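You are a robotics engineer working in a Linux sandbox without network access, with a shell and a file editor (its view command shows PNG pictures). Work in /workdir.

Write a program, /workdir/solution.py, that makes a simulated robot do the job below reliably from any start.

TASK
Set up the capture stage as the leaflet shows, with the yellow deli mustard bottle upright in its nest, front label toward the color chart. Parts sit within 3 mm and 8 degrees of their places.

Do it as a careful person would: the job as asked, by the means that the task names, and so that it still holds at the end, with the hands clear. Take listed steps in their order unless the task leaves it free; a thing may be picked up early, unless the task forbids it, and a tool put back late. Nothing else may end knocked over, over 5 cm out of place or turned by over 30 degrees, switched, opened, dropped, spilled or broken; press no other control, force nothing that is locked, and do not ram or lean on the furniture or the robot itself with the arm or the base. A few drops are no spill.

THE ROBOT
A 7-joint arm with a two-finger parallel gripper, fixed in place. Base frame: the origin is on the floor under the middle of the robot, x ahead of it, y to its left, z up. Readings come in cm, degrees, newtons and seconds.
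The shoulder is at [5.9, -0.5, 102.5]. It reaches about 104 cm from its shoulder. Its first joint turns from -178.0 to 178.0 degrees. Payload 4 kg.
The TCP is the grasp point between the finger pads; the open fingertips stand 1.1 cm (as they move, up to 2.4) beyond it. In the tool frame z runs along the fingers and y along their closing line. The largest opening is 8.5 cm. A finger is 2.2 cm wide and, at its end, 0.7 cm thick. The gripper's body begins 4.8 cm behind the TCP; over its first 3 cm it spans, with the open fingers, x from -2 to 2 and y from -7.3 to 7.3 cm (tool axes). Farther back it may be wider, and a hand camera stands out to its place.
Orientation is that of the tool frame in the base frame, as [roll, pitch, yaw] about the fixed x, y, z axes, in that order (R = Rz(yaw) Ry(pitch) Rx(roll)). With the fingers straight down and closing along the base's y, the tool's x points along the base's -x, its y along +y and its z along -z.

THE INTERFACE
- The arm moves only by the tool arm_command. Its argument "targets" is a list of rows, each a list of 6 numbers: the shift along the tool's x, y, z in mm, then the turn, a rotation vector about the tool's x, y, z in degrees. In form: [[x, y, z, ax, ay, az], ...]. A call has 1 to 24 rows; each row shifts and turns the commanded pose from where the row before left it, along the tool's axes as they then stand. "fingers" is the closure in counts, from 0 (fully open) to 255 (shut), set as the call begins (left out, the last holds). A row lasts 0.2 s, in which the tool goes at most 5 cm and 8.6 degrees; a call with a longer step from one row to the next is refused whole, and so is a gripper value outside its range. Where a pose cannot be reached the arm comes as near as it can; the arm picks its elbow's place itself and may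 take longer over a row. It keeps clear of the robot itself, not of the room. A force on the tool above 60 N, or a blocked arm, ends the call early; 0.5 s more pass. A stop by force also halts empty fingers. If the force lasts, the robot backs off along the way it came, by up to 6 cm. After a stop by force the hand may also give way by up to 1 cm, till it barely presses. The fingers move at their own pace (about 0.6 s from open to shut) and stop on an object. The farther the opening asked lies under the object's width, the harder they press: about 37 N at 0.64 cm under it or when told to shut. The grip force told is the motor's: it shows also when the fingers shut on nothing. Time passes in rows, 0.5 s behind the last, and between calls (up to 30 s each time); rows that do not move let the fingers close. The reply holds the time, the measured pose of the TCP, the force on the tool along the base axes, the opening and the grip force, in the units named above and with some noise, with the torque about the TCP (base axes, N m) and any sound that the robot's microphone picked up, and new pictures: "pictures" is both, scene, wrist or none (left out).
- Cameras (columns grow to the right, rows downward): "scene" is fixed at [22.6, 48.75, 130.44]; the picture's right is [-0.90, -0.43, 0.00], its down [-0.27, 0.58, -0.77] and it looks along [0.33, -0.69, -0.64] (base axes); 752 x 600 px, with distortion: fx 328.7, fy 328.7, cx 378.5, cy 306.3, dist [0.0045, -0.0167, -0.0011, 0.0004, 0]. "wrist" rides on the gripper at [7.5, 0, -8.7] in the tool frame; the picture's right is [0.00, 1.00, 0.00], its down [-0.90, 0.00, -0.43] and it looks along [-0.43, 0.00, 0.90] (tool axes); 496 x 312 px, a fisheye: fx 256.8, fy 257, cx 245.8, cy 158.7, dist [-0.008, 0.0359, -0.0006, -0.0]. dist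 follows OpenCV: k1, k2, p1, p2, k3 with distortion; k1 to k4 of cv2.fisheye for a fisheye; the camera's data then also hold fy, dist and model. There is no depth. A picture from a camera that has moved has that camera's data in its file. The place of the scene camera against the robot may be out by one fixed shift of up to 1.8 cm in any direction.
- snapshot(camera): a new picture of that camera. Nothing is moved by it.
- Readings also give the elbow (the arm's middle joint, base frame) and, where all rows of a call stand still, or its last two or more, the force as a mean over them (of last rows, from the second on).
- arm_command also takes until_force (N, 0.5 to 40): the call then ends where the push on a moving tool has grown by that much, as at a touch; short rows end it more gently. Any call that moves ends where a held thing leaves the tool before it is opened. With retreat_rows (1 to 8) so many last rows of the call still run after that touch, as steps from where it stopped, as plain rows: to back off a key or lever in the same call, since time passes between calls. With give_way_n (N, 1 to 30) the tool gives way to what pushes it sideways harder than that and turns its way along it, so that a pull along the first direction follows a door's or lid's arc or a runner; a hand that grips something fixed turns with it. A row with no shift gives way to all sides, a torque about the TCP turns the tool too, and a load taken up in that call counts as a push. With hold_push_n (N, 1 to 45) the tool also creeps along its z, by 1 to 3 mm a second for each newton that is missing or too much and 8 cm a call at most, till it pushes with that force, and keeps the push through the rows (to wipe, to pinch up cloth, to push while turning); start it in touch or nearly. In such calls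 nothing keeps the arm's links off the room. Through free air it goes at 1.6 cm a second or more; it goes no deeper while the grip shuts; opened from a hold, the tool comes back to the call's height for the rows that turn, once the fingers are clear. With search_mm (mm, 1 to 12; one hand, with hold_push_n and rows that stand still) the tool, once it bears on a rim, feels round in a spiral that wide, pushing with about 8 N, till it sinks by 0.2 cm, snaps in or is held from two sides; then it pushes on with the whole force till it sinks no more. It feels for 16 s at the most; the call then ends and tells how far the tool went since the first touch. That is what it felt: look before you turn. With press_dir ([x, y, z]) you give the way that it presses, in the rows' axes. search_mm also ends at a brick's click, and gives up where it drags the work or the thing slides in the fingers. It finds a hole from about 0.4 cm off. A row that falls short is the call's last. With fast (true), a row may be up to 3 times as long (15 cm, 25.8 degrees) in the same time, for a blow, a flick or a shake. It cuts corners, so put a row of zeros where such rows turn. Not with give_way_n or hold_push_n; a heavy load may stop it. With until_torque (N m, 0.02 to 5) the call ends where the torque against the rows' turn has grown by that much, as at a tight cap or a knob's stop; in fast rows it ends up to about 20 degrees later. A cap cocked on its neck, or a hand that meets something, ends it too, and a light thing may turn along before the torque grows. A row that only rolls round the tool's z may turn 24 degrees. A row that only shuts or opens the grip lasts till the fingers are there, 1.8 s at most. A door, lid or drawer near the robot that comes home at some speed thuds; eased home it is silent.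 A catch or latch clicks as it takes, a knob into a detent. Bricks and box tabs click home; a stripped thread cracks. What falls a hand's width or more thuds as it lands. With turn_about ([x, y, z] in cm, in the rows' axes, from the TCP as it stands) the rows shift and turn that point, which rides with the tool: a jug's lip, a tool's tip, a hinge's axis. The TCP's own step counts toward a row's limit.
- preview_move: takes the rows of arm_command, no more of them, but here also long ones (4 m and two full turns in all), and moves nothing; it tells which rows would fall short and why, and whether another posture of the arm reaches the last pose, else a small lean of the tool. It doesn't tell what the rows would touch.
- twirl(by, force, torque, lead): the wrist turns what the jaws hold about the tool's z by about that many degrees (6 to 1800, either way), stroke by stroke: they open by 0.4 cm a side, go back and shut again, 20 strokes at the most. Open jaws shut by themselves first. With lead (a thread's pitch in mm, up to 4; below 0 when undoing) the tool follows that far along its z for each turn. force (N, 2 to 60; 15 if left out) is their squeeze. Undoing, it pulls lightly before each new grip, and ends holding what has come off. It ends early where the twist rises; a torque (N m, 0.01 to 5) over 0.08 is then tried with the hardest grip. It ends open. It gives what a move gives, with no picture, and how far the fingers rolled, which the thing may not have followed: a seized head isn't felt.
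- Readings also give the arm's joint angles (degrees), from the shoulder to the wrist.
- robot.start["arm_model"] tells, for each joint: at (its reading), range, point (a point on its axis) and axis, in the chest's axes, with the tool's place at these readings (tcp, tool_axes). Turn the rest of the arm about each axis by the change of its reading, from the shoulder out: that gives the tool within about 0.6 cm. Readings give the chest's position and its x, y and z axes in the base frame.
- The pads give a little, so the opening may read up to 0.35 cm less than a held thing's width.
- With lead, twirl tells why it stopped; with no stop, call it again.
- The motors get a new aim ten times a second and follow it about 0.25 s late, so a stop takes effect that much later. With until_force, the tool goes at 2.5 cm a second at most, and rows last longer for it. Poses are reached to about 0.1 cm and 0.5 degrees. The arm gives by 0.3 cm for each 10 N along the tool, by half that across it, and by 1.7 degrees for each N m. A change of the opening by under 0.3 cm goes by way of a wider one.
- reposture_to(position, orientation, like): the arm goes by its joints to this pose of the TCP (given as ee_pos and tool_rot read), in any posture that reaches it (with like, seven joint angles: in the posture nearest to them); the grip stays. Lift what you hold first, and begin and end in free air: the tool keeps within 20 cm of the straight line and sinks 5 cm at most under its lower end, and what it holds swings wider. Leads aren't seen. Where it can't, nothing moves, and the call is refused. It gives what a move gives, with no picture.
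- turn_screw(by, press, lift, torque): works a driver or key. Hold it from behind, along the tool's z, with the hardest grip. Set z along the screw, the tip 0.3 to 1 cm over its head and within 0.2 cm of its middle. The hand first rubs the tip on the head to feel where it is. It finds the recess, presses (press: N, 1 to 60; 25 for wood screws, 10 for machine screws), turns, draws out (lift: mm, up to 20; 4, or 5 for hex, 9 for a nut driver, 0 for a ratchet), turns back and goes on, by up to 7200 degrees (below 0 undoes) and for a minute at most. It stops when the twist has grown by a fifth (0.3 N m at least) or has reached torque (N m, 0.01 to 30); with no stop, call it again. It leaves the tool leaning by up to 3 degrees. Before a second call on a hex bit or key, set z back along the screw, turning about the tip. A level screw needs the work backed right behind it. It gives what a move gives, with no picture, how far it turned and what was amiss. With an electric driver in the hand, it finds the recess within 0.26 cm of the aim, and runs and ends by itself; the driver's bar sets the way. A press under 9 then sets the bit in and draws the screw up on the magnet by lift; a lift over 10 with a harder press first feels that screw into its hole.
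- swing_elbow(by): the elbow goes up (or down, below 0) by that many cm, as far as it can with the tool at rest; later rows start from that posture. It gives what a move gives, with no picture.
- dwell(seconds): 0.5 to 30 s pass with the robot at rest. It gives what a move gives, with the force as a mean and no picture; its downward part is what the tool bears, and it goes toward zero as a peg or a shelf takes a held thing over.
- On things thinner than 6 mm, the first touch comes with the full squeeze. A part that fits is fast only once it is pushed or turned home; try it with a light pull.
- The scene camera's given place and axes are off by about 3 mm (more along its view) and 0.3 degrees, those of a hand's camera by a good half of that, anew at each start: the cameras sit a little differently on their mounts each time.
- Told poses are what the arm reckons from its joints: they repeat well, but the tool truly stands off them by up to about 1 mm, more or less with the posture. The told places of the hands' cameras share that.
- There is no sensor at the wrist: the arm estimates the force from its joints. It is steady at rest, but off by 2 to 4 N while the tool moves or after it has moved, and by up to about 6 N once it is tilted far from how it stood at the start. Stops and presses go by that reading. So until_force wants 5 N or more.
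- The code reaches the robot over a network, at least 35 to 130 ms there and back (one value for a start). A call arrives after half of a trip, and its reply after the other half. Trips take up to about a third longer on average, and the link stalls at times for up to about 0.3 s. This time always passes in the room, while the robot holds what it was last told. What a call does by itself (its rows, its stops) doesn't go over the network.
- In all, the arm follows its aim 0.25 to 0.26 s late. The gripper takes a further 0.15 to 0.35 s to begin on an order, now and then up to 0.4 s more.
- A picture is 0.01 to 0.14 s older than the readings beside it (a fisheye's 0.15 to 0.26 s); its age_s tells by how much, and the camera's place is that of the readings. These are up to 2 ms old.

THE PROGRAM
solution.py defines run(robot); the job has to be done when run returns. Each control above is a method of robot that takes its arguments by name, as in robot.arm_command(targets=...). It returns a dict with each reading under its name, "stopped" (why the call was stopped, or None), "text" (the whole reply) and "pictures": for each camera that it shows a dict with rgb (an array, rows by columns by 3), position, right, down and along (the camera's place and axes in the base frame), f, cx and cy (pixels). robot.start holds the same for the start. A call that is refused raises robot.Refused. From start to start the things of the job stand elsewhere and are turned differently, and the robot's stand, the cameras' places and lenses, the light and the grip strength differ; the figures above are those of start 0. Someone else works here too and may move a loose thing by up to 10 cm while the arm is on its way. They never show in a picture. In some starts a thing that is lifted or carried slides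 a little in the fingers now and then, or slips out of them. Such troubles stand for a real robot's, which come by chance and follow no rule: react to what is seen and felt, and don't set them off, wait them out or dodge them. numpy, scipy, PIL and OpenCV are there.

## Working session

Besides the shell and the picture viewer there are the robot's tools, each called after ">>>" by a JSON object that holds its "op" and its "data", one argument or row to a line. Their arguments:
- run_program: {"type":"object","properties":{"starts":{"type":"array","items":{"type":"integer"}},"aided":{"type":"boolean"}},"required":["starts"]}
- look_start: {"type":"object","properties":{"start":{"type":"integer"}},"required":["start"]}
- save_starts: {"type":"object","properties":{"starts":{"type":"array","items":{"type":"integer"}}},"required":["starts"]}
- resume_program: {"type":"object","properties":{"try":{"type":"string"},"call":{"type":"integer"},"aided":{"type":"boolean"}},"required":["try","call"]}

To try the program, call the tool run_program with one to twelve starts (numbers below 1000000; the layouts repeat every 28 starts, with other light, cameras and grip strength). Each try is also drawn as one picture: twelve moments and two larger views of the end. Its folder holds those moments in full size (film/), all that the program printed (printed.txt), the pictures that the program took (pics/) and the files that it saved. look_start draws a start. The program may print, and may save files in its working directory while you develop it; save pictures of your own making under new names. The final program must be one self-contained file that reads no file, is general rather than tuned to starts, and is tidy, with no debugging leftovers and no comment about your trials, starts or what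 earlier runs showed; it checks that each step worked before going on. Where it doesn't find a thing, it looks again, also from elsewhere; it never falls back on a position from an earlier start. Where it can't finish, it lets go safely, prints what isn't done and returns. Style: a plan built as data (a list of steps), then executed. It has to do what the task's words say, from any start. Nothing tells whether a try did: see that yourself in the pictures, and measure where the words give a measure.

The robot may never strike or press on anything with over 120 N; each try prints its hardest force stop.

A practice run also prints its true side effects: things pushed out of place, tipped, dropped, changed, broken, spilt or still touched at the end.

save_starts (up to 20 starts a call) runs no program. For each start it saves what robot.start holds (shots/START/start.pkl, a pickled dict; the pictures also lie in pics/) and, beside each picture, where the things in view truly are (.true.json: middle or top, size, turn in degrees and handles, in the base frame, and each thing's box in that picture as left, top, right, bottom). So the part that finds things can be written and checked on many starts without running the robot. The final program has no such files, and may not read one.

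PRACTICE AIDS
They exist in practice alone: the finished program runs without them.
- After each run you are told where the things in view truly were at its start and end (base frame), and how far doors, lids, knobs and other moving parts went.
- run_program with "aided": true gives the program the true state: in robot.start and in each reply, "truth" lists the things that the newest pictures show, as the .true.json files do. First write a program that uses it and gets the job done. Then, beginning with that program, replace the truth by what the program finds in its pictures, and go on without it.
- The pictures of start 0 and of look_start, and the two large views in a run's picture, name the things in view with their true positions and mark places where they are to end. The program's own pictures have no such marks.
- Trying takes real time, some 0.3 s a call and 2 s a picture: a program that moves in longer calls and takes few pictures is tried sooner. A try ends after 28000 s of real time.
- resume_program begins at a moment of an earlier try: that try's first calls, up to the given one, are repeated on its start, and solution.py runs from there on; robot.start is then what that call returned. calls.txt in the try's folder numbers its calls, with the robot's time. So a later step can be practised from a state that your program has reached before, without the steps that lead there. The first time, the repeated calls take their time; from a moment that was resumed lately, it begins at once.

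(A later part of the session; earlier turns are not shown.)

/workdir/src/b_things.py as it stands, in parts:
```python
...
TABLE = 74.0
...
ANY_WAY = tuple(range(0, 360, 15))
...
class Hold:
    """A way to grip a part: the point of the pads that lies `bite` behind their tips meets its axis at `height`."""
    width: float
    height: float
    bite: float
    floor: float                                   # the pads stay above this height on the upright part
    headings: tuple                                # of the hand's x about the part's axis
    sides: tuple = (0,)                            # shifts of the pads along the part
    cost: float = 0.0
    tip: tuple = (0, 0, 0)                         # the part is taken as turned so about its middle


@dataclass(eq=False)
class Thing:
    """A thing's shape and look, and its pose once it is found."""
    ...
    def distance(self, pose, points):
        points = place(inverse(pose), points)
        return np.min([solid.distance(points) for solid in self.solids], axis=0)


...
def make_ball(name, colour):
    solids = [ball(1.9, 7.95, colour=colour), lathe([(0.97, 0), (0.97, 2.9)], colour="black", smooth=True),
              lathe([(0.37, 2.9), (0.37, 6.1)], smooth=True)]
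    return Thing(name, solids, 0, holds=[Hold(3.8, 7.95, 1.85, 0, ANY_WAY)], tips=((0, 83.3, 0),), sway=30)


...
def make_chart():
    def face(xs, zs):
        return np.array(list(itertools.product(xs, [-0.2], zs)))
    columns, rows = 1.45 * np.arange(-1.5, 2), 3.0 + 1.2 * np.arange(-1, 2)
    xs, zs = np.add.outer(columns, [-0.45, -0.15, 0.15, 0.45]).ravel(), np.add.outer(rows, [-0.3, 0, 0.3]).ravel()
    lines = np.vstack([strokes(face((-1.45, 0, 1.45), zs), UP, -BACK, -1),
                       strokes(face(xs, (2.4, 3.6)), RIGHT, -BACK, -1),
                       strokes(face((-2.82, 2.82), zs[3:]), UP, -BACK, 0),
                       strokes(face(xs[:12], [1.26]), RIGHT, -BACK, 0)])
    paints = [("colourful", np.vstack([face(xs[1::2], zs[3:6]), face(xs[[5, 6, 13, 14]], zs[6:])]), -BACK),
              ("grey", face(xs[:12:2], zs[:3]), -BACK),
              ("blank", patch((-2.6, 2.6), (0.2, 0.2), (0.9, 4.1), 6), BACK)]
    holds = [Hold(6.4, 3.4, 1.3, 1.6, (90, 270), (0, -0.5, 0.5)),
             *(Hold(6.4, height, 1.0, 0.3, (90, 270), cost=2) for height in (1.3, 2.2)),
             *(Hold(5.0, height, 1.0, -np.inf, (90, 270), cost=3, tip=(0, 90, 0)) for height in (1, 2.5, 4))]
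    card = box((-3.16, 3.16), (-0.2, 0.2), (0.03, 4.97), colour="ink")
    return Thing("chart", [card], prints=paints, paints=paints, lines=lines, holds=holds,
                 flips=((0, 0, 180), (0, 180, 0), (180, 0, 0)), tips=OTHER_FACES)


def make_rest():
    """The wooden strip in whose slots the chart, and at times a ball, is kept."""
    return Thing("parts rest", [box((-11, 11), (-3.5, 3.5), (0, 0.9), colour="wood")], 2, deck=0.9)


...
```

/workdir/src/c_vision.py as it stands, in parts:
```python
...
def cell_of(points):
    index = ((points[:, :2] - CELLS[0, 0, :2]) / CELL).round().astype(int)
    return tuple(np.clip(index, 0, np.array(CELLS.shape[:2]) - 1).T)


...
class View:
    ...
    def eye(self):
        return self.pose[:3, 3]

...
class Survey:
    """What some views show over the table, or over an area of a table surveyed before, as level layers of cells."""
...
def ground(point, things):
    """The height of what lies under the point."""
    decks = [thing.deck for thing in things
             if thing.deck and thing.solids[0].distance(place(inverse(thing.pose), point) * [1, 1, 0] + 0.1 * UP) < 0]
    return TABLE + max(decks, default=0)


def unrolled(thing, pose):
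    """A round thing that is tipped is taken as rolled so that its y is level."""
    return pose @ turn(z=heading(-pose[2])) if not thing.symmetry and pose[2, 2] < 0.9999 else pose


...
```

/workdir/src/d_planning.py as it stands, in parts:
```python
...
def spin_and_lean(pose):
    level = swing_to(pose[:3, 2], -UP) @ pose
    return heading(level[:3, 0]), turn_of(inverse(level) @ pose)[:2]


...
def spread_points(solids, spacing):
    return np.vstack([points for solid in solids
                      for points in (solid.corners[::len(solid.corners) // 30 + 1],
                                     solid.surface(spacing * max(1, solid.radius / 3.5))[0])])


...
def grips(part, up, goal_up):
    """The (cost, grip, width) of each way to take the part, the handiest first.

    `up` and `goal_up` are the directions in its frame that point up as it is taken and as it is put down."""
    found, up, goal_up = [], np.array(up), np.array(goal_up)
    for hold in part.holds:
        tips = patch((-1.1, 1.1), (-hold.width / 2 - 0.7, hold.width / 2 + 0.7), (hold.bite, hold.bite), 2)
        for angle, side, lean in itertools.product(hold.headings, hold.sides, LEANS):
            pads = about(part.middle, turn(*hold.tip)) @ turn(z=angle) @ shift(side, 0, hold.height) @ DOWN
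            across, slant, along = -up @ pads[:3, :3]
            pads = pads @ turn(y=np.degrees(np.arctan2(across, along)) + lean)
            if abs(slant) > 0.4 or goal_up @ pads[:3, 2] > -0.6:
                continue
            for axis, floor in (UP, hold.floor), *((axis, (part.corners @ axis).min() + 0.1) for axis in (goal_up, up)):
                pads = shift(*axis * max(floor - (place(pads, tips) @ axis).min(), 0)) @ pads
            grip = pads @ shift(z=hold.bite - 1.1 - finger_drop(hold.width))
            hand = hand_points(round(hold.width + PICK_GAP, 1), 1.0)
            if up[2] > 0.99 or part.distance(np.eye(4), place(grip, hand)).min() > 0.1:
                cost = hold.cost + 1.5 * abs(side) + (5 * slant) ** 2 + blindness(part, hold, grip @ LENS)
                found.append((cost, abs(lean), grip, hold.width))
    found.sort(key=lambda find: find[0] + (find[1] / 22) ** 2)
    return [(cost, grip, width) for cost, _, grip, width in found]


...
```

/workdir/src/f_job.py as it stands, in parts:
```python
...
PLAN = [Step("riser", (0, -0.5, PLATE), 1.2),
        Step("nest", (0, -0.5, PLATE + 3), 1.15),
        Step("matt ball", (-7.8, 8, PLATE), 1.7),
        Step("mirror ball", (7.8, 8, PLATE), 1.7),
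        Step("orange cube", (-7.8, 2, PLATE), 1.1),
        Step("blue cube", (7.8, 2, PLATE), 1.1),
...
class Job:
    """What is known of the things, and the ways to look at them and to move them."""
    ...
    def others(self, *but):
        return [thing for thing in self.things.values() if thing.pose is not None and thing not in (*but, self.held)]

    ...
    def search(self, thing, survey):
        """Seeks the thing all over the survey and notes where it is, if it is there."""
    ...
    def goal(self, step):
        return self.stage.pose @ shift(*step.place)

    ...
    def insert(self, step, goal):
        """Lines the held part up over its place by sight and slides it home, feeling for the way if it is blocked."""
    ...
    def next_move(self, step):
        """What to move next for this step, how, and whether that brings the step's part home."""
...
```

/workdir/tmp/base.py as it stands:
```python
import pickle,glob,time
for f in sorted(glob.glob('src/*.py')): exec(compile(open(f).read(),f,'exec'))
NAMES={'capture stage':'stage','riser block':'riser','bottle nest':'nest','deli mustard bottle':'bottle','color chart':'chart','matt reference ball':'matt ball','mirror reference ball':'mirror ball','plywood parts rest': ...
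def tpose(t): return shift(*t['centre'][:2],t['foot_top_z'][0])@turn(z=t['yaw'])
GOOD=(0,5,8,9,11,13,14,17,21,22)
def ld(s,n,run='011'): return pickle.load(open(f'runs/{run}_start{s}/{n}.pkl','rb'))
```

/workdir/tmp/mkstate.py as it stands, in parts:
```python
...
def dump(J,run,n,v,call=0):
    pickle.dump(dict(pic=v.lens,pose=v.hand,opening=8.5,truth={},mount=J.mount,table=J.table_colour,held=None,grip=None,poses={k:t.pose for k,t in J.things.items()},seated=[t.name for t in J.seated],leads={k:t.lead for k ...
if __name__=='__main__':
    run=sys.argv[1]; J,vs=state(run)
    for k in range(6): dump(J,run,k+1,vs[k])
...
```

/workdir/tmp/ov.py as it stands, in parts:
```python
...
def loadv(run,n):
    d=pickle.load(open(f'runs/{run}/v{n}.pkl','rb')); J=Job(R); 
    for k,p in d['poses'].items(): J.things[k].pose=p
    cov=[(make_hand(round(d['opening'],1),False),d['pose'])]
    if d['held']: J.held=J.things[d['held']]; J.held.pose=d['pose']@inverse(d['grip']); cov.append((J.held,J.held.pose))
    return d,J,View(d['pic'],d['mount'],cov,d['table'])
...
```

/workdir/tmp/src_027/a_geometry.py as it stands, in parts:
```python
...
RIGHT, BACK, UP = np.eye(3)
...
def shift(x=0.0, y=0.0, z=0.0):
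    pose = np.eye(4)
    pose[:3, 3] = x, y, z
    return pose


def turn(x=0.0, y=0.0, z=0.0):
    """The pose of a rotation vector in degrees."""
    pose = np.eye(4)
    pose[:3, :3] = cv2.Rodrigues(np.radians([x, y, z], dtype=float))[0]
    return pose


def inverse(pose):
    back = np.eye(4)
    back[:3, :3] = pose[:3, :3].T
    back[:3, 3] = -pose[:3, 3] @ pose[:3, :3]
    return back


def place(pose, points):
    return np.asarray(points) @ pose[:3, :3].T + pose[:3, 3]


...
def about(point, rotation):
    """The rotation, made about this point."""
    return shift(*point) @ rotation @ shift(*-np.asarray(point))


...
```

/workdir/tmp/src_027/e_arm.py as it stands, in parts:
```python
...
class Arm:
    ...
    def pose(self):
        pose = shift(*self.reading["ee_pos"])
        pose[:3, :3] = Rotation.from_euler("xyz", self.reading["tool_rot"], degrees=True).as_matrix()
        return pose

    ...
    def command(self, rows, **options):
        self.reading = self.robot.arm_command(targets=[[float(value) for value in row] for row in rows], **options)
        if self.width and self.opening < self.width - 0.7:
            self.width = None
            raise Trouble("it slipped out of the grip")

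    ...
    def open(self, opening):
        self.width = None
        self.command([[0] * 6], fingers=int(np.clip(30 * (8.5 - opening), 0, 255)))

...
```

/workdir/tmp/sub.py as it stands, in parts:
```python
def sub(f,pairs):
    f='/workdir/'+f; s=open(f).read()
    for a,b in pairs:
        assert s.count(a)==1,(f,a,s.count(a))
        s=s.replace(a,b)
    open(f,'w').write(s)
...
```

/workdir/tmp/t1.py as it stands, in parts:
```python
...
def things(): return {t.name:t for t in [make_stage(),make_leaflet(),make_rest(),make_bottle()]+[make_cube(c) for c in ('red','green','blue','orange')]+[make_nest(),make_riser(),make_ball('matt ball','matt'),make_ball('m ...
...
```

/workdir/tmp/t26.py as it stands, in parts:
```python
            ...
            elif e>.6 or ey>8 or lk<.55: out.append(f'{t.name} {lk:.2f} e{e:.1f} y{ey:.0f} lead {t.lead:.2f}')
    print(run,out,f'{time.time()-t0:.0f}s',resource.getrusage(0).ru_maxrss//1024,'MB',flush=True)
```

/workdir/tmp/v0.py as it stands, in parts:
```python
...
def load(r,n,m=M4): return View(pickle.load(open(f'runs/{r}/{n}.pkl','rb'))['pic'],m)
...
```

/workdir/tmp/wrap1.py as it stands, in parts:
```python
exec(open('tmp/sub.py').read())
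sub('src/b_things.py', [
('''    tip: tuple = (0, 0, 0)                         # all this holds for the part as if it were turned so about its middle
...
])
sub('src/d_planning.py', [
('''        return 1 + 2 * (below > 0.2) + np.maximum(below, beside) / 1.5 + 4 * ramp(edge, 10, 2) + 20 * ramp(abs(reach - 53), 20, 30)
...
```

View /workdir/tmp/a.png

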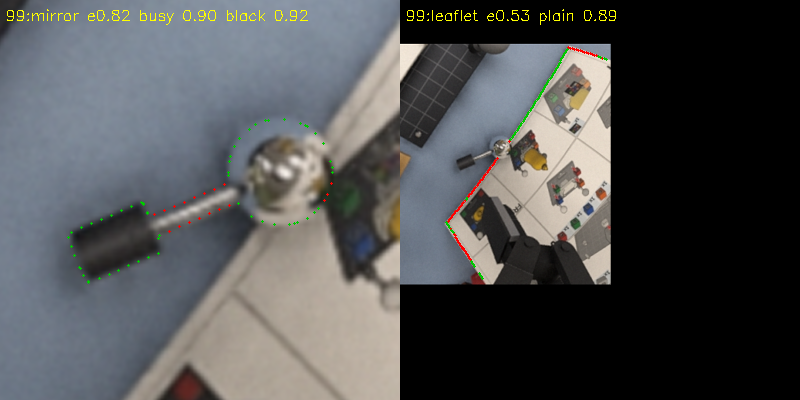

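```bash
cd /workdir && nproc && cat > tmp/t35.py <<'EOF'
# parts that lie touching something: is there a move?  t35.py PART N seed
exec(open('tmp/mkstate.py').read().split("if __name__=='__main__':\n    run=")[0])
import os,collections
name,N,seed=sys.argv[1],int(sys.argv[2]),int(sys.argv[3]); rng=np.random.default_rng(seed)
runs=[f.split('/')[1] for f in sorted(glob.glob('runs/02[34]_start*'))]
res=collections.Counter(); fails=[]
for run in rng.permutation(runs)[:max(1,N//10)]:
    n=1
    while pickle.load(open(f'runs/{run}/v{n}.pkl','rb'))['held']!=name: n+=1
    d,J,v=loadv(run,n); J.held=None; J.seated={J.things[k] for k in d['seated']}; J.table=Survey([loadv(run,k)[2] for k in range(1,7)])
    step=[s for s in PLAN if s.part==name][0]; t=J.things[name]; a,b=t.pose[:2,3].copy(),J.goal(step)[:2,3]; oth=J.others(t)
    for k in range(10):
        while True:
            xy=a+(b-a)*min(rng.uniform(0,1.3),1)+rng.normal(0,6,2); lies=t.lies if 'ball' in name else [np.eye(4),*t.lies]; lie=lies[rng.integers(len(lies))]
            g=ground([*xy,TABLE],oth); p=shift(*xy,g)@turn(z=rng.uniform(0,360))@lie; pts=place(p,spread_points(t.solids,.4))
            if any(ground(q,oth)!=g for q in pts[::15]): continue
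            gp=min(o.distance(o.pose,pts+.15*UP*(1+9*(o.deck>0 and g==TABLE+o.deck)*0)).min() if not(o.deck and g==TABLE+o.deck) else min([s.distance(place(inverse(o.pose),pts)).min() for s in o.solids[1:]],default=9) for o in oth)
            if 0<gp<.4 and J.table.in_reach[cell_of(p[None,:3,3])]: break
        near=min((o for o in oth),key=lambda o: o.distance(o.pose,pts+.15*UP).min() if not(o.deck and g==TABLE+o.deck) else min([s.distance(place(inverse(o.pose),pts)).min() for s in o.solids[1:]],default=9))
        t.pose=unrolled(t,p); J.find=lambda part: None; t0=time.time()
        try: m=J.next_move(step); ok='ok' if m[0] is t else 'aside'; w=m[1].width
        except Trouble: ok='FAIL'; w=0
        res[ok,near.name if near.name in('leaflet','stage','parts rest','nest','riser') else 'part','on' if g>TABLE+.5 else 'off',w]+=1
        if ok=='FAIL': fails.append((str(run),n,t.pose.copy()))
        if time.time()-t0>25: print('slow',time.time()-t0)
for k in sorted(res): print(name,k,res[k])
pickle.dump(fails,open(f'tmp/fails_{name.replace(" ","_")}_{seed}.pkl','wb'))
EOF
(for p in "mirror ball" "matt ball"; do OMP_NUM_THREADS=1 timeout 560 python3 tmp/t35.py "$p" 40 1 & done; wait)
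```

```text
2
mirror ball ('FAIL', 'leaflet', 'off', 0) 1
mirror ball ('FAIL', 'nest', 'on', 0) 2
mirror ball ('FAIL', 'riser', 'on', 0) 1
mirror ball ('FAIL', 'stage', 'off', 0) 3
mirror ball ('FAIL', 'stage', 'on', 0) 3
mirror ball ('ok', 'leaflet', 'off', 3.8) 1
mirror ball ('ok', 'nest', 'on', 3.8) 1
mirror ball ('ok', 'parts rest', 'off', 3.8) 16
mirror ball ('ok', 'stage', 'off', 3.8) 12
matt ball ('FAIL', 'leaflet', 'off', 0) 1
matt ball ('FAIL', 'nest', 'on', 0) 3
matt ball ('FAIL', 'parts rest', 'off', 0) 1
matt ball ('FAIL', 'riser', 'on', 0) 1
matt ball ('FAIL', 'stage', 'off', 0) 3
matt ball ('FAIL', 'stage', 'on', 0) 4
matt ball ('aside', 'part', 'off', 3.0) 1
matt ball ('aside', 'part', 'off', 3.66) 3
matt ball ('aside', 'stage', 'off', 3.66) 1
matt ball ('ok', 'leaflet', 'off', 3.8) 3
matt ball ('ok', 'part', 'off', 3.8) 3
matt ball ('ok', 'parts rest', 'off', 3.8) 7
matt ball ('ok', 'stage', 'off', 3.8) 7
matt ball ('ok', 'stage', 'on', 3.8) 2
```

```bash
cd /workdir && cat > tmp/e1.py <<'EOF'
exec(open('tmp/sub.py').read())
sub('src/b_things.py', [
('''    tip: tuple = (0, 0, 0)                         # the part is taken as turned so about its middle
''','''    tip: tuple = (0, 0, 0)                         # the part is taken as turned so about its middle
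    lying: bool = False                            # it serves only to take a lying part out of a tight spot
'''),
('''    return Thing(name, solids, 0, holds=[Hold(3.8, 7.95, 1.85, 0, ANY_WAY)], tips=((0, 83.3, 0),), sway=30)
''','''    holds = [Hold(3.8, 7.95, 1.85, 0, ANY_WAY),
             *(Hold(1.94, height, 0.7, -np.inf, ANY_WAY, cost=8 + 2 - height, lying=True) for height in (1.9, 0.8)),
             Hold(0.74, 4.45, 0.8, -np.inf, ANY_WAY, cost=10, lying=True)]
    return Thing(name, solids, 0, holds=holds, tips=((0, 83.3, 0),), sway=30)
'''),
])
sub('src/d_planning.py', [
('''    for hold in part.holds:
        tips =''','''    for hold in part.holds:
        if hold.lying and max(up[2], goal_up[2]) > 0.6:
            continue
        tips ='''),
])
EOF
python3 tmp/e1.py; cat > tmp/t36.py <<'EOF'
# replay of the failed poses of t35
exec(open('tmp/mkstate.py').read().split("if __name__=='__main__':\n    run=")[0])
name=sys.argv[1]; cases=sum((pickle.load(open(f,'rb')) for f in sorted(glob.glob(f'tmp/fails_{name.replace(" ","_")}_*.pkl'))),[])
if name=='mirror ball': cases.insert(0,('028_start103',99,None))
last=None
for run,n,p in cases:
    if run!=last:
        d,J,v=loadv(run,n); J.held=None; J.seated={J.things[k] for k in d['seated']}; J.table=Survey([loadv(run,k)[2] for k in range(1,7)]); last=run
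    step=[s for s in PLAN if s.part==name][0]; t=J.things[name]; t.pose=t.pose if p is None else p; J.find=lambda part: None; t0=time.time()
    q=inverse(J.stage.pose)@t.pose; desc=f'{run} foot {place(q,[0,0,1.4])[:2].round(1)} top {place(q,[0,0,7.95]).round(1)}' if 'ball' in name else f'{run} {place(q,t.middle).round(1)} axis {q[:3,2].round(1)} x {q[:3,0].round(1)}'
    try: w,m,f=J.next_move(step); print(desc,w.name,m.width,f'cost {m.cost:.1f} lean',spin_and_lean(w.pose@m.grip)[1].round(),f'{time.time()-t0:.0f}s')
    except Trouble: print(desc,'FAIL',f'{time.time()-t0:.0f}s')
EOF
(for p in "mirror ball" "matt ball"; do OMP_NUM_THREADS=1 timeout 560 python3 tmp/t36.py "$p" > "tmp/o_$p.txt" & done; wait; cat tmp/o_m*.txt)
```

```text
023_start56 foot [12.2 14.5] top [11.9  8.   1.9] matt ball 1.94 cost 14.2 lean [ 0. 18.] 3s
023_start56 foot [15. 14.] top [12.5  8.   1.9] matt ball 1.94 cost 13.9 lean [ 0. 18.] 3s
024_start78 foot [ 6.9 11.4] top [ 0.5 12.3  1.9] FAIL 3s
024_start78 foot [-6.7  4.9] top [-0.2  3.9  3.3] FAIL 3s
024_start78 foot [13.6 11.2] top [ 8.2 14.9  1.9] matt ball 0.74 cost 24.2 lean [-15.   5.] 2s
023_start62 foot [5.8 1.4] top [ 3.2 -4.6  3.3] FAIL 5s
023_start62 foot [0.  4.2] top [6.5 4.4 3.3] FAIL 4s
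023_start62 foot [ 0.2 12.5] top [-6.3 12.1  1.9] FAIL 2s
023_start62 foot [-4.2  4.5] top [2.3 4.  3.3] FAIL 2s
024_start76 foot [-6.   5.5] top [-7.8 -0.7  3.3] matt ball 1.94 cost 19.4 lean [  0. -10.] 2s
024_start76 foot [-4.5 -2.6] top [-2.7  3.6  3.3] FAIL 3s
024_start76 foot [-6.6 -2. ] top [-0.9 -5.2  3.3] FAIL 5s
024_start76 foot [0.7 8.3] top [-5.6  6.9  3.3] matt ball 1.94 cost 15.2 lean [0. 0.] 3s
028_start103 foot [ 8.1 17.6] top [ 2.5 20.8  1.9] mirror ball 1.94 cost 13.9 lean [0. 5.] 1s
023_start56 foot [-6.2 -2. ] top [-4.4  4.2  3.3] FAIL 6s
023_start56 foot [ -0.7 -15.1] top [  5.  -12.    1.9] mirror ball 1.94 cost 12.8 lean [-0. -0.] 3s
023_start56 foot [-8.3 17.4] top [-4.6 12.   1.9] mirror ball 1.94 cost 32.8 lean [  0. -18.] 1s
023_start56 foot [1.9 3.3] top [-4.2  5.4  3.3] FAIL 3s
023_start56 foot [1.1 6. ] top [7.4 4.4 3.3] FAIL 4s
024_start78 foot [7.8 6.4] top [1.4 7.3 3.3] mirror ball 0.74 cost 18.5 lean [  0. -25.] 1s
023_start62 foot [15.8 12.5] top [ 9.3 12.1  1.9] mirror ball 1.94 cost 15.0 lean [ -0. -18.] 1s
023_start62 foot [10.6 15.7] top [12.2 22.   1.9] mirror ball 0.74 cost 19.6 lean [15.  5.] 0s
024_start76 foot [7.2 6.5] top [0.7 6.4 3.3] mirror ball 0.74 cost 20.8 lean [  0. -25.] 1s
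024_start76 foot [2.6 3.5] top [-3.9  4.2  3.3] FAIL 4s
```

```bash
cd /workdir && cat > tmp/e2.py <<'EOF'
exec(open('tmp/sub.py').read())
sub('src/b_things.py', [
('''    tip: tuple = (0, 0, 0)                         # the part is taken as turned so about its middle
    lying: bool = False                            # it serves only to take a lying part out of a tight spot
''','''    lying: bool = False                            # it serves only to take a lying part out of a tight spot
    frame: np.ndarray = field(default_factory=shift)    # the axes, in the part's own, in which all this is meant
'''),
('''    holds = [Hold(3.8, 7.95, 1.85, 0, ANY_WAY),
             *(Hold(1.94, height, 0.7, -np.inf, ANY_WAY, cost=8 + 2 - height, lying=True) for height in (1.9, 0.8)),
             Hold(0.74, 4.45, 0.8, -np.inf, ANY_WAY, cost=10, lying=True)]
''','''    awkward = functools.partial(Hold, floor=-np.inf, headings=ANY_WAY, lying=True)
    holds = [Hold(3.8, 7.95, 1.85, 0, ANY_WAY),
             *(awkward(3.8, 7.95, bite, cost=cost + abs(skew) / 15, frame=about(7.95 * UP, turn(x=skew)))
               for bite, cost in ((1.2, 5), (0.4, 8)) for skew in (0, -20, 20, -40, 40)),
             awkward(1.94, 1.9, 0.7, cost=8), awkward(1.94, 0.8, 0.7, cost=9), awkward(0.74, 4.45, 0.8, cost=10)]
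'''),
('''             *(Hold(5.0, height, 1.0, -np.inf, (90, 270), cost=3, tip=(0, 90, 0)) for height in (1, 2.5, 4))]
''','''             *(Hold(5.0, height, 1.0, -np.inf, (90, 270), cost=3, frame=about(2.5 * UP, turn(y=90)))
               for height in (1, 2.5, 4))]
'''),
])
sub('src/d_planning.py', [
('''pads = about(part.middle, turn(*hold.tip)) @ turn(z=angle)''','''pads = hold.frame @ turn(z=angle)'''),
])
EOF
python3 tmp/e2.py; (for p in "mirror ball" "matt ball"; do OMP_NUM_THREADS=1 timeout 560 python3 tmp/t36.py "$p" > "tmp/o_$p.txt" & done; wait; cat tmp/o_m*.txt)
```

```text
023_start56 foot [12.2 14.5] top [11.9  8.   1.9] matt ball 1.94 cost 14.1 lean [ 0. 18.] 7s
023_start56 foot [15. 14.] top [12.5  8.   1.9] matt ball 1.94 cost 13.8 lean [ 0. 18.] 6s
024_start78 foot [ 6.9 11.4] top [ 0.5 12.3  1.9] matt ball 3.8 cost 17.5 lean [ 4. 18.] 3s
024_start78 foot [-6.7  4.9] top [-0.2  3.9  3.3] FAIL 11s
024_start78 foot [13.6 11.2] top [ 8.2 14.9  1.9] matt ball 0.74 cost 24.2 lean [-15.   5.] 4s
023_start62 foot [5.8 1.4] top [ 3.2 -4.6  3.3] matt ball 3.8 cost 35.8 lean [-13.  25.] 9s
023_start62 foot [0.  4.2] top [6.5 4.4 3.3] matt ball 3.8 cost 18.5 lean [2. 5.] 8s
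023_start62 foot [ 0.2 12.5] top [-6.3 12.1  1.9] matt ball 3.8 cost 17.9 lean [2. 0.] 2s
023_start62 foot [-4.2  4.5] top [2.3 4.  3.3] FAIL 11s
024_start76 foot [-6.   5.5] top [-7.8 -0.7  3.3] matt ball 1.94 cost 19.3 lean [  0. -10.] 8s
024_start76 foot [-4.5 -2.6] top [-2.7  3.6  3.3] matt ball 3.8 cost 27.4 lean [-17.  -0.] 7s
024_start76 foot [-6.6 -2. ] top [-0.9 -5.2  3.3] FAIL 18s
024_start76 foot [0.7 8.3] top [-5.6  6.9  3.3] matt ball 1.94 cost 15.1 lean [0. 0.] 7s
028_start103 foot [ 8.1 17.6] top [ 2.5 20.8  1.9] mirror ball 1.94 cost 13.8 lean [0. 5.] 2s
023_start56 foot [-6.2 -2. ] top [-4.4  4.2  3.3] mirror ball 3.8 cost 22.7 lean [11. -0.] 12s
023_start56 foot [ -0.7 -15.1] top [  5.  -12.    1.9] mirror ball 1.94 cost 12.7 lean [-0. -0.] 4s
023_start56 foot [-8.3 17.4] top [-4.6 12.   1.9] mirror ball 3.8 cost 30.0 lean [-4.  0.] 2s
023_start56 foot [1.9 3.3] top [-4.2  5.4  3.3] mirror ball 3.8 cost 18.7 lean [4. 5.] 4s
023_start56 foot [1.1 6. ] top [7.4 4.4 3.3] mirror ball 3.8 cost 20.8 lean [-4. 10.] 6s
024_start78 foot [7.8 6.4] top [1.4 7.3 3.3] mirror ball 3.8 cost 14.7 lean [ 4. 10.] 3s
023_start62 foot [15.8 12.5] top [ 9.3 12.1  1.9] mirror ball 1.94 cost 14.9 lean [ -0. -18.] 2s
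023_start62 foot [10.6 15.7] top [12.2 22.   1.9] mirror ball 3.8 cost 18.4 lean [13. 24.] 1s
024_start76 foot [7.2 6.5] top [0.7 6.4 3.3] mirror ball 3.8 cost 20.0 lean [ 4. -5.] 3s
024_start76 foot [2.6 3.5] top [-3.9  4.2  3.3] FAIL 16s
```

```bash
cd /workdir && cat > tmp/e3.py <<'EOF'
exec(open('tmp/sub.py').read())
sub('src/e_arm.py', [
('''        if self.width and self.opening < self.width - 0.7:
''','''        if self.width and self.opening < max(self.width - 0.7, self.width / 2):
'''),
])
EOF
python3 tmp/e3.py; ./build.sh dev "RESUME=('028_start103',99,None)"
```

```text
(no output)
```

>>> {"op": "resume_program", "data": {
  "try": "028_start103",
  "call": 143,
  "aided": true
}}

```text
start 103: the program ran to its end; ended at 655 s after 236 calls; force stops 0; side effects: none; picture: runs/029_start103/film.png
truly, at the start (base frame, cm): capture stage middle [55.9, 12.8, 75.6], turned -92.0 degrees; riser block middle [72.6, -10.1, 76.0], turned 122.0 degrees; bottle nest middle [47.5, -7.6, 75.5], turned 151.0 degrees; deli mustard bottle middle [60.0, 34.4, 83.7], turned 177.0 degrees; red marker cube middle [44.6, 35.0, 75.5], turned 113.0 degrees; green marker cube middle [64.7, 57.0, 75.5], turned -40.0 degrees; blue marker cube middle [44.0, 47.1, 75.5], turned -146.0 degrees; orange marker cube middle [42.8, 29.2, 75.5], turned 29.0 degrees; matt reference ball middle [49.6, -25.0, 78.9], turned 74.0 degrees; mirror reference ball middle [64.3, -16.4, 79.8], turned 54.0 degrees; color chart middle [61.7, -5.0, 77.4], turned -88.0 degrees; plywood parts rest middle [61.9, -11.0, 75.0], turned -88.0 degrees
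truly, at the end (base frame, cm): capture stage middle [55.9, 12.8, 75.6], turned -92.0 degrees; riser block middle [55.4, 12.9, 77.4], turned 178.0 degrees; bottle nest middle [55.3, 12.9, 79.9], turned -94.0 degrees; deli mustard bottle middle [55.3, 12.9, 89.3], turned -92.0 degrees; red marker cube middle [48.4, 20.9, 76.9], turned 88.0 degrees; green marker cube middle [47.9, 5.3, 76.9], turned -1.0 degrees; blue marker cube middle [57.7, 5.0, 76.9], turned 178.0 degrees; orange marker cube middle [58.1, 20.5, 76.9], turned -2.0 degrees; matt reference ball middle [64.1, 20.4, 80.3], turned 117.0 degrees; mirror reference ball middle [63.6, 4.8, 80.3], turned -56.0 degrees; color chart middle [48.1, 13.1, 77.9], turned -92.0 degrees; plywood parts rest middle [61.9, -11.0, 75.0], turned -88.0 degrees; capture stage leaflet middle [87.7, 11.7, 87.3], turned -90.0 degrees
The stage is set up.
```

```bash
cd /workdir && head -75 runs/029_start103/log.txt | cut -c1-190
```

```text
[0 281s c3] MOVE mirror ball False cost 13.8 w 1.94 roll 59 spin 59->90 lean [0.   4.79]->[-0.    4.79] [72.63  2.89 74.96] -> [72.   -6.88 74.96]
[4 291s c3] look 1 [73.52  4.45 81.91] J [ -8  64 -31  48  25  70  45] op 3.57
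[4 291s c3] confirm mirror ball True [72.57  2.79 74.96] like 0.76 lead 0.00 err [ 0.   -0.23  0.03] yaw 0.0 tilt 83.3/83
[6 294s c3]   feel True [-0.04  0.01  0.02] [-0.08  0.05 -0.13] F [1.0, -0.1, -0.8]
[7 295s c3]   feel True [ 0.    0.01 -0.03] [-0.08  0.05  0.37] F [0.1, -0.9, 0.2]
[9 297s c3]   closed 1.98 35.8
[11 300s c3] look 2 [73.47  4.27 79.07] J [-10  66 -33  50  28  67  44] op 1.98
[11 300s c6]   grip True votes 0.77/144 in tool [2.95 0.07 2.02] err [ 0.03 -0.29 -0.28] yaw 0.0 tilt 86.6/83
[11 300s c6] >> set_down 
[11 300s c6]   way 7 top 82.3 swing 31 strain 0.3 roll 59->101
[14 306s c6] look 3 [72.04 -5.22 79.04] J [-19  71 -40  42  30  78  85] op 1.98
[14 306s c8]   grip True votes 0.73/144 in tool [2.89 0.02 2.02] err [ 0.08 -0.27 -0.34] yaw 0.0 tilt 83.2/80
[16 311s c8]   feel True [-0.    0.02  0.13] [ 0.07 -0.01  0.09] F [1.1, -2.6, 1.0]
[20 316s c8] look 4 [71.93 -5.07 81.87] J [-19  69 -40  41  28  80  85] op 3.65
[20 316s c8] confirm mirror ball True [72.02 -6.79 74.96] like 0.68 lead 0.00 err [ 0.15 -0.2  -0.07] yaw 0.0 tilt 83.3/83
[20 316s c9] MOVE mirror ball False cost 6.1 w 3.8 roll -120 spin -90->-150 lean [-0.   47.21]->[ -0.   -36.09] [72.02 -6.79 74.96] -> [ 76. -20.  74.]
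[27 328s c9] look 5 [72.03  1.48 81.37] J [  32   81   55   34   -8   87 -101] op 5.43
[27 328s c9] confirm mirror ball True [71.95 -6.46 74.96] like 0.80 lead 0.00 err [ 0.07  0.13 -0.07] yaw 0.0 tilt 83.3/83
[29 331s c9]   feel True [ 0.02  0.09 -0.03] [ 0.11  0.14 -0.01] F [1.9, 0.5, -2.9]
[30 332s c9]   feel True [-0.04 -0.01  0.07] [ 0.21  0.14 -0.01] F [0.0, 0.4, -0.8]
[32 334s c9]   closed 3.76 35.9
[34 337s c9] look 6 [71.98  1.75 78.56] J [  33   83   54   35   -8   84 -102] op 3.76
[34 337s c9]   grip True votes 0.83/151 in tool [ 1.55 -0.01  3.13] err [ 0.09  0.1  -0.03] yaw 0.0 tilt 83.0/83
[34 337s c9] >> set_down 
[34 337s c9]   way 15 top 84.4 swing -61 strain 1.6 roll -119->-94
[36 341s c9] look 7 [ 75.47 -20.3   84.48] J [-19  56  21  68 -63  55 -85] op 3.76
[36 341s c9]   grip True votes 0.89/156 in tool [ 1.62 -0.01  3.13] err [ 0.02 -0.14  0.09] yaw 0.0 tilt 0.2/0
[38 344s c9]   feel True [ 0.11 -0.1   0.26] [ 0.01 -0.05  0.31] F [0.2, -0.4, 2.6]
[42 349s c9] look 8 [ 75.6  -20.37  87.16] J [-18  55  23  66 -62  58 -88] op 5.36
[42 349s c9] confirm mirror ball True [ 76.23 -20.05  74.  ] like 0.68 lead 0.00 err [ 0.13 -0.05  0.02] yaw 0.0 tilt 0.0/0
[42 349s c10] MOVE mirror ball True cost 0.7 w 3.8 roll -138 spin -165->-152 lean [  0. -18.]->[  0. -18.] [ 76.23 -20.05  74.  ] -> [63.79  4.71 75.39]
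[47 355s c10] look 9 [ 76.08 -20.09  87.39] J [  -7   59   37   52  -47   67 -124] op 5.36
[47 355s c10] confirm mirror ball True [ 76.23 -20.02  74.  ] like 0.68 lead 0.00 err [ 0.13 -0.02  0.02] yaw 0.0 tilt 0.0/0
[49 358s c10]   feel True [0.02 0.   0.03] [ 0.09  0.02 -0.17] F [0.5, -0.3, -1.9]
[50 359s c10]   feel True [-0.02  0.    0.01] [ 0.09  0.02 -0.17] F [3.1, -1.5, -0.3]
[52 362s c10]   closed 3.76 35.8
[54 364s c10] look 10 [ 76.07 -20.09  84.56] J [  -7   60   36   55  -48   63 -122] op 3.76
[54 364s c10]   grip True votes 0.91/132 in tool [0.91 0.05 3.39] err [ 0.15 -0.01  0.06] yaw 0.0 tilt 0.5/0
[54 364s c11]   way 16 top 88.1 swing 13 strain 0.0 roll -139->-141
[57 370s c11] look 11 [63.62  4.57 88.02] J [  22   38   35   94  -46   45 -116] op 3.76
[57 370s c11]   grip True votes 0.87/133 in tool [ 0.93 -0.01  3.38] err [ 0.21 -0.03  0.02] yaw 0.0 tilt 0.1/1
[57 370s c11]   stage [56.   12.77 73.99] -91.85
[59 372s c11] look 12 [63.59  4.61 86.49] J [  21   39   34   95  -48   43 -115] op 3.76
[59 372s c11]   grip True votes 0.85/133 in tool [ 0.93 -0.01  3.38] err [ 0.18 -0.09  0.09] yaw 0.0 tilt 0.1/1
[59 372s c11]   stage [56.   12.81 73.99] -91.83
[61 374s c11]   feel True [-0.05 -0.05  0.02] [-0.33 -0.2  -0.4 ] F [-0.3, -1.2, -1.3]
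[62 377s c11]   feel True [ 0.01 -0.01  0.19] [0.04 0.11 0.17] F [1.0, -1.0, 0.7]
[66 382s c11] look 13 [63.53  4.6  88.7 ] J [  22   38   35   94  -46   46 -117] op 4.64
[66 382s c11] SITS mirror ball True [0.12 0.  ] like 0.68 err [ 0.15 -0.04  0.01] yaw 0.0 tilt 0.0/0
[66 382s c13] MOVE orange cube True cost 8.9 w 4.2 roll 35 spin 73->43 lean [-0. -0.]->[-0. -0.] [42.96 29.17 74.  ] -> [58.25 20.54 75.39]
[73 396s c13] look 14 [42.93 29.19 81.91] J [ 30  38 -13  99  12  43  25] op 5.85
[73 396s c13] confirm orange cube True [42.93 29.07 74.  ] like 0.73 lead 0.86 err [ 0.13 -0.13  0.  ] yaw -0.1 tilt 0.0/0
[75 400s c13]   feel True [ 0.06  0.   -0.04] [-0.29  0.08  0.44] F [1.9, -2.0, -0.5]
[76 401s c13]   feel True [-0.01  0.01  0.06] [ 0.01 -0.32 -0.06] F [1.8, -0.8, -0.4]
[78 403s c13]   closed 4.26 35.7
[80 405s c13] look 15 [42.92 29.12 79.21] J [ 30  41 -12 100  13  40  24] op 4.26
[80 405s c13]   grip True votes 0.93/135 in tool [-0.03  0.12  1.5 ] err [ 0.13 -0.14  0.01] yaw -0.0 tilt 0.4/0
[80 405s c13]   way 11 top 89.3 swing -31 strain 0.0 roll 35->21
[84 412s c13] look 16 [58.15 20.63 81.94] J [18 47 -6 80  5 54 18] op 4.26
[84 412s c13]   grip True votes 0.93/122 in tool [-0.04  0.06  1.5 ] err [-0.03 -0.24  0.04] yaw 0.3 tilt 0.5/0
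[84 412s c14]   stage [55.89 12.63 73.99] -91.93
[86 414s c14] look 17 [58.18 20.48 80.5 ] J [18 48 -5 80  5 52 18] op 4.26
[86 414s c14]   grip True votes 0.91/137 in tool [-0.01  0.11  1.5 ] err [ 0.05 -0.21  0.  ] yaw 0.2 tilt 0.6/0
[86 414s c14]   stage [55.89 12.6  73.99] -91.95
[88 416s c14]   feel True [ 0.   -0.01  0.01] [-0.01 -0.09 -0.39] F [-0.2, -0.7, -1.6]
[89 418s c14]   feel True [0.   0.03 0.18] [0.14 0.18 0.01] F [1.2, -1.1, 2.5]
[93 423s c14] look 18 [58.06 20.42 83.22] J [18 46 -6 78  5 57 18] op 5.02
[93 423s c14] SITS orange cube True [0.04 0.21] like 0.74 err [ 0.05 -0.17 -0.01] yaw 0.0 tilt 0.0/0
[93 423s c16] MOVE blue cube True cost 8.9 w 4.2 roll 117 spin 168->133 lean [0. 0.]->[ 0. -0.] [44.09 47.03 74.  ] -> [57.62  4.73 75.39]
[99 435s c16] look 19 [44.07 47.02 81.92] J [ 36  56 -33  67  30  64  98] op 5.81
[99 435s c16] confirm blue cube True [44.16 47.06 74.  ] like 0.89 lead 1.00 err [ 0.16 -0.04 -0.  ] yaw -0.5 tilt 0.0/0
[101 438s c16]   feel True [ 0.07 -0.06  0.01] [-0.06  0.22  0.28] F [2.0, -1.1, -0.7]
[102 439s c16]   feel True [0.04 0.02 0.02] [ 0.35 -0.28 -0.12] F [1.3, -2.0, -1.9]
[104 442s c16]   closed 4.26 36.0
[106 444s c16] look 20 [44.11 47.09 79.15] J [ 36  58 -32  68  31  61  98] op 4.26
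```

```bash
cd /workdir && (for p in "blue cube" "red cube"; do OMP_NUM_THREADS=1 timeout 560 python3 tmp/t35.py "$p" 40 1 > "tmp/o_$p.txt" 2>&1 & done; wait; cat tmp/o_blue*.txt tmp/o_red*.txt)
```

```text
blue cube ('FAIL', 'leaflet', 'off', 0) 2
blue cube ('FAIL', 'nest', 'on', 0) 3
blue cube ('FAIL', 'part', 'on', 0) 1
blue cube ('FAIL', 'stage', 'on', 0) 2
blue cube ('aside', 'part', 'off', 3.0) 4
blue cube ('ok', 'leaflet', 'off', 3.0) 1
blue cube ('ok', 'nest', 'on', 3.0) 4
blue cube ('ok', 'part', 'off', 3.0) 6
blue cube ('ok', 'part', 'on', 3.0) 2
blue cube ('ok', 'parts rest', 'off', 3.0) 2
blue cube ('ok', 'stage', 'off', 3.0) 6
blue cube ('ok', 'stage', 'on', 3.0) 7
red cube ('FAIL', 'nest', 'on', 0) 3
red cube ('FAIL', 'part', 'on', 0) 2
red cube ('FAIL', 'stage', 'on', 0) 1
red cube ('aside', 'stage', 'off', 3.66) 1
red cube ('ok', 'nest', 'on', 3.0) 2
red cube ('ok', 'part', 'off', 3.0) 9
red cube ('ok', 'part', 'off', 4.2) 1
red cube ('ok', 'stage', 'off', 3.0) 17
red cube ('ok', 'stage', 'on', 3.0) 4
```

```bash
cd /workdir && (for p in "bottle" "chart"; do OMP_NUM_THREADS=1 timeout 560 python3 tmp/t35.py "$p" 30 1 > "tmp/o_$p.txt" 2>&1 & done; wait; cat tmp/o_bottle.txt tmp/o_chart.txt)
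```

```text
bottle ('FAIL', 'part', 'off', 0) 1
bottle ('FAIL', 'stage', 'off', 0) 1
bottle ('ok', 'leaflet', 'off', 3.66) 1
bottle ('ok', 'nest', 'on', 3.66) 3
bottle ('ok', 'part', 'off', 3.66) 9
bottle ('ok', 'part', 'on', 3.66) 1
bottle ('ok', 'parts rest', 'off', 3.66) 1
bottle ('ok', 'stage', 'off', 3.66) 13
chart ('FAIL', 'nest', 'on', 0) 3
chart ('FAIL', 'part', 'on', 0) 3
chart ('FAIL', 'parts rest', 'off', 0) 1
chart ('FAIL', 'stage', 'off', 0) 3
chart ('FAIL', 'stage', 'on', 0) 1
chart ('ok', 'nest', 'on', 6.4) 2
chart ('ok', 'part', 'on', 5.0) 1
chart ('ok', 'part', 'on', 6.4) 1
chart ('ok', 'parts rest', 'off', 5.0) 1
chart ('ok', 'parts rest', 'off', 6.4) 4
chart ('ok', 'stage', 'off', 5.0) 4
chart ('ok', 'stage', 'off', 6.4) 4
chart ('ok', 'stage', 'on', 5.0) 2
```

```bash
cd /workdir && (for p in "nest" "riser"; do OMP_NUM_THREADS=1 timeout 560 python3 tmp/t35.py "$p" 30 1 > "tmp/o_$p.txt" 2>&1 & done; wait; cat tmp/o_nest.txt tmp/o_riser.txt)
```

```text
nest ('FAIL', 'part', 'off', 0) 1
nest ('FAIL', 'riser', 'on', 0) 4
nest ('FAIL', 'stage', 'off', 0) 3
nest ('FAIL', 'stage', 'on', 0) 1
nest ('aside', 'stage', 'off', 3.8) 1
nest ('ok', 'leaflet', 'off', 5.2) 1
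nest ('ok', 'part', 'off', 5.2) 2
nest ('ok', 'riser', 'on', 5.2) 4
nest ('ok', 'stage', 'off', 5.2) 6
nest ('ok', 'stage', 'on', 5.2) 7
riser ('aside', 'nest', 'off', 5.2) 1
riser ('aside', 'nest', 'off', 6.4) 1
riser ('aside', 'part', 'off', 3.8) 2
riser ('ok', 'nest', 'off', 4.6) 2
riser ('ok', 'part', 'on', 4.6) 1
riser ('ok', 'parts rest', 'off', 4.6) 3
riser ('ok', 'stage', 'off', 4.6) 4
riser ('ok', 'stage', 'on', 4.6) 16
```

```bash
cd /workdir && cat > tmp/t37.py <<'EOF'
# top views of the failed poses of t35
exec(open('tmp/mkstate.py').read().split("if __name__=='__main__':\n    run=")[0])
ims=[]
for name in sys.argv[1:]:
  for run,n,p in sum((pickle.load(open(f,'rb')) for f in sorted(glob.glob(f'tmp/fails_{name.replace(" ","_")}_*.pkl'))),[]):
    d=pickle.load(open(f'runs/{run}/v{n}.pkl','rb')); J=Job(R)
    for k,q in d['poses'].items(): J.things[k].pose=q
    t=J.things[name]; t.pose=p; im=np.full((200,200,3),230,np.uint8); c=place(p,t.middle)[:2]
    S=sorted(((place(o.pose,s.corners),o) for o in J.others() for s in o.solids),key=lambda x:x[0][:,2].max()+99*(x[1] is t))
    for pts,o in S:
        uv=cv2.convexHull((100-(pts[:,:2]-c)[:,::-1]*8).round().astype(np.int32)); h=pts[:,2].max()-TABLE
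        cv2.fillConvexPoly(im,uv,(0,0,255) if o is t else (int(max(200-h*16,0)),)*2+(int(max(200-h*8,0)),)); cv2.polylines(im,[uv],1,(60,60,60))
    cv2.putText(im,f'{name[:6]} h{place(p,t.corners)[:,2].max()-TABLE:.1f}',(2,12),0,.45,(255,0,0),1); ims.append(cv2.copyMakeBorder(im,1,1,1,1,0))
while len(ims)%7: ims.append(ims[0]*0)
cv2.imwrite('tmp/a.png',np.vstack([np.hstack(ims[i:i+7]) for i in range(0,len(ims),7)]))
EOF
python3 tmp/t37.py "blue cube" "red cube" chart nest bottle
```

```text
(no output)
```

View /workdir/tmp/a.png

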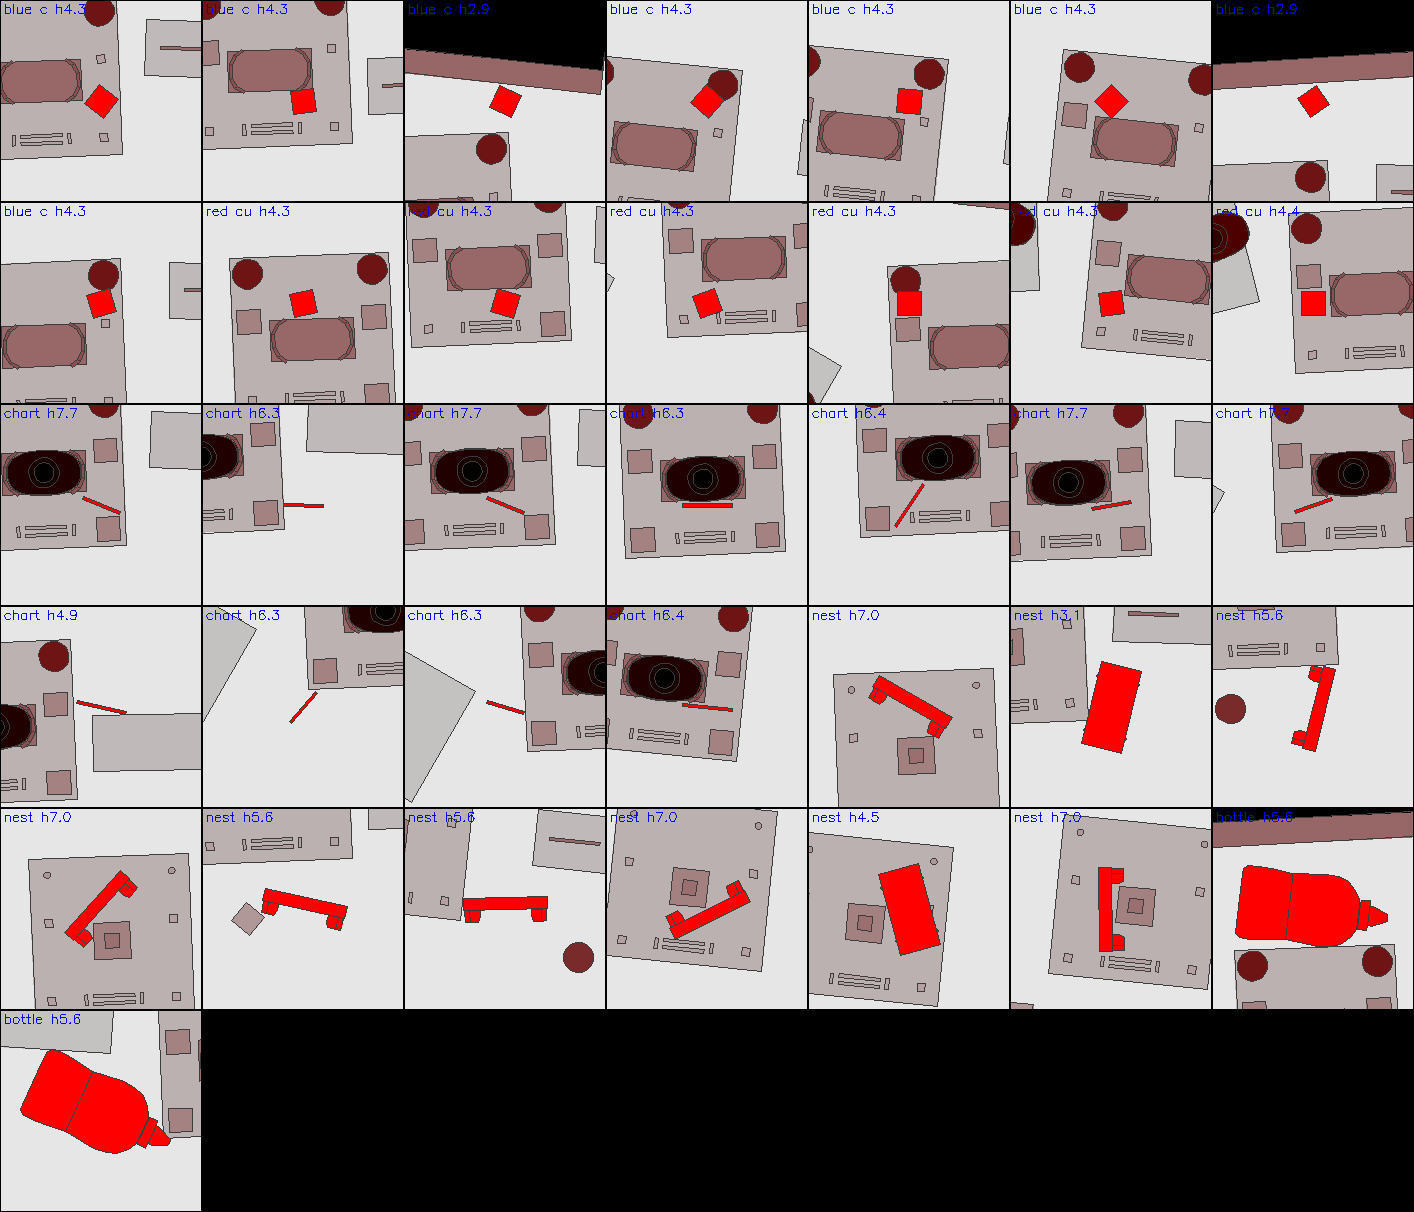

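```bash
cd /workdir && cat > tmp/t38.py <<'EOF'
# where parts landed after slips
exec(open('tmp/ov.py').read().split("if __name__")[0])
import re,os
for f in sorted(glob.glob('runs/0[12]*/log.txt')+glob.glob('runs/03*/log.txt')):
    run=f.split('/')[1]
    if run<'017': continue
    L=open(f).read().split('\n'); part=None
    for i,l in enumerate(L):
        m=re.search(r'MOVE (.*?) (True|False)',l)
        if m: part=m.group(1)
        if 'EXC' in l and 'slipped' in l:
            for l2 in L[i:i+14]:
                m=re.search(r'\] look (\d+)',l2)
                if m and os.path.exists(f'runs/{run}/v{m.group(1)}.pkl'):
                    d=pickle.load(open(f'runs/{run}/v{m.group(1)}.pkl','rb')); T=d['truth'].get(part)
                    if T:
                        q=place(inverse(d['poses']['stage']),T['centre']); print(run[:3],run[9:],part,q.round(1),'tilt',T['tilt'],'ON' if abs(q[:2]).max()<10 else 'edge' if abs(q[:2]).max()<13 else ''); break
EOF
python3 tmp/t38.py | sort -k3,4 | awk '{printf "%s | ", $0} NR%3==0{print ""}'
```

```text
020 26 blue cube [-23.3  -8.3   1.5] tilt 0  | 021 29 blue cube [39.2 -4.7  1.5] tilt 0  | 024 77 blue cube [-2.6 16.4  1.5] tilt 90  | 
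024 78 blue cube [ 10.9 -12.7   1.5] tilt 0 edge | 024 82 blue cube [-20.4  -8.4   1.5] tilt 0  | 022 40 bottle [-15.9   4.5   9.7] tilt 0  | 
017 16 bottle [-18.9   1.1   9.7] tilt 0  | 020 16 bottle [-19.7   0.8   9.7] tilt 0  | 021 29 bottle [-26.4  -0.3   9.7] tilt 0  | 
018 2 chart [ -0.4 -11.3   1.1] tilt 111 edge | 020 29 chart [  5.5 -15.9   2.5] tilt 0  | 027 2 chart [-22.1  -9.5   0.2] tilt 90  | 
020 31 green cube [  3.9 -16.3   1.5] tilt 90  | 021 35 green cube [-18.3  -3.6   1.5] tilt 0  | 020 16 matt ball [41.1  1.1  4.9] tilt 0  | 
022 47 matt ball [ 3.4 16.   4.9] tilt 0  | 017 13 mirror ball [  6.8 -28.4   1.5] tilt 83  | 017 7 mirror ball [15.   1.4  4.9] tilt 0  | 
020 24 mirror ball [13.4  5.   4.9] tilt 41  | 020 31 mirror ball [21.1 18.   1.5] tilt 83  | 024 77 mirror ball [20.3 -7.8  1.5] tilt 83  | 
024 77 mirror ball [34.2 -5.1  1.5] tilt 83  | 020 34 nest [ 13.8 -15.4   1.5] tilt 0  | 022 43 nest [16.5 -8.2  1.5] tilt 0  | 
020 27 nest [18.4 -7.2  1.5] tilt 0  | 022 40 nest [20.2 -6.3  1.5] tilt 0  | 018 10 orange cube [ -8.3 -14.5   1.5] tilt 90  | 
020 2 orange cube [-20.4   2.7   1.9] tilt 90  | 020 2 orange cube [-23.9  -1.8   1.5] tilt 90  | 023 57 orange cube [-13.9  -6.    1.5] tilt 90  | 
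020 27 red cube [-19.1  -0.2   1.9] tilt 90  | 022 40 red cube [-17.3 -10.4   1.5] tilt 0  | 017 25 riser [ 9.2 -1.3  3.4] tilt 0 ON | 
024 76 riser [ 0.  -0.5  3.4] tilt 0 ON | 024 76 riser [ 27.3 -12.8   2. ] tilt 0  | 024 83 riser [30.9 -8.4  2. ] tilt 0  | 
```

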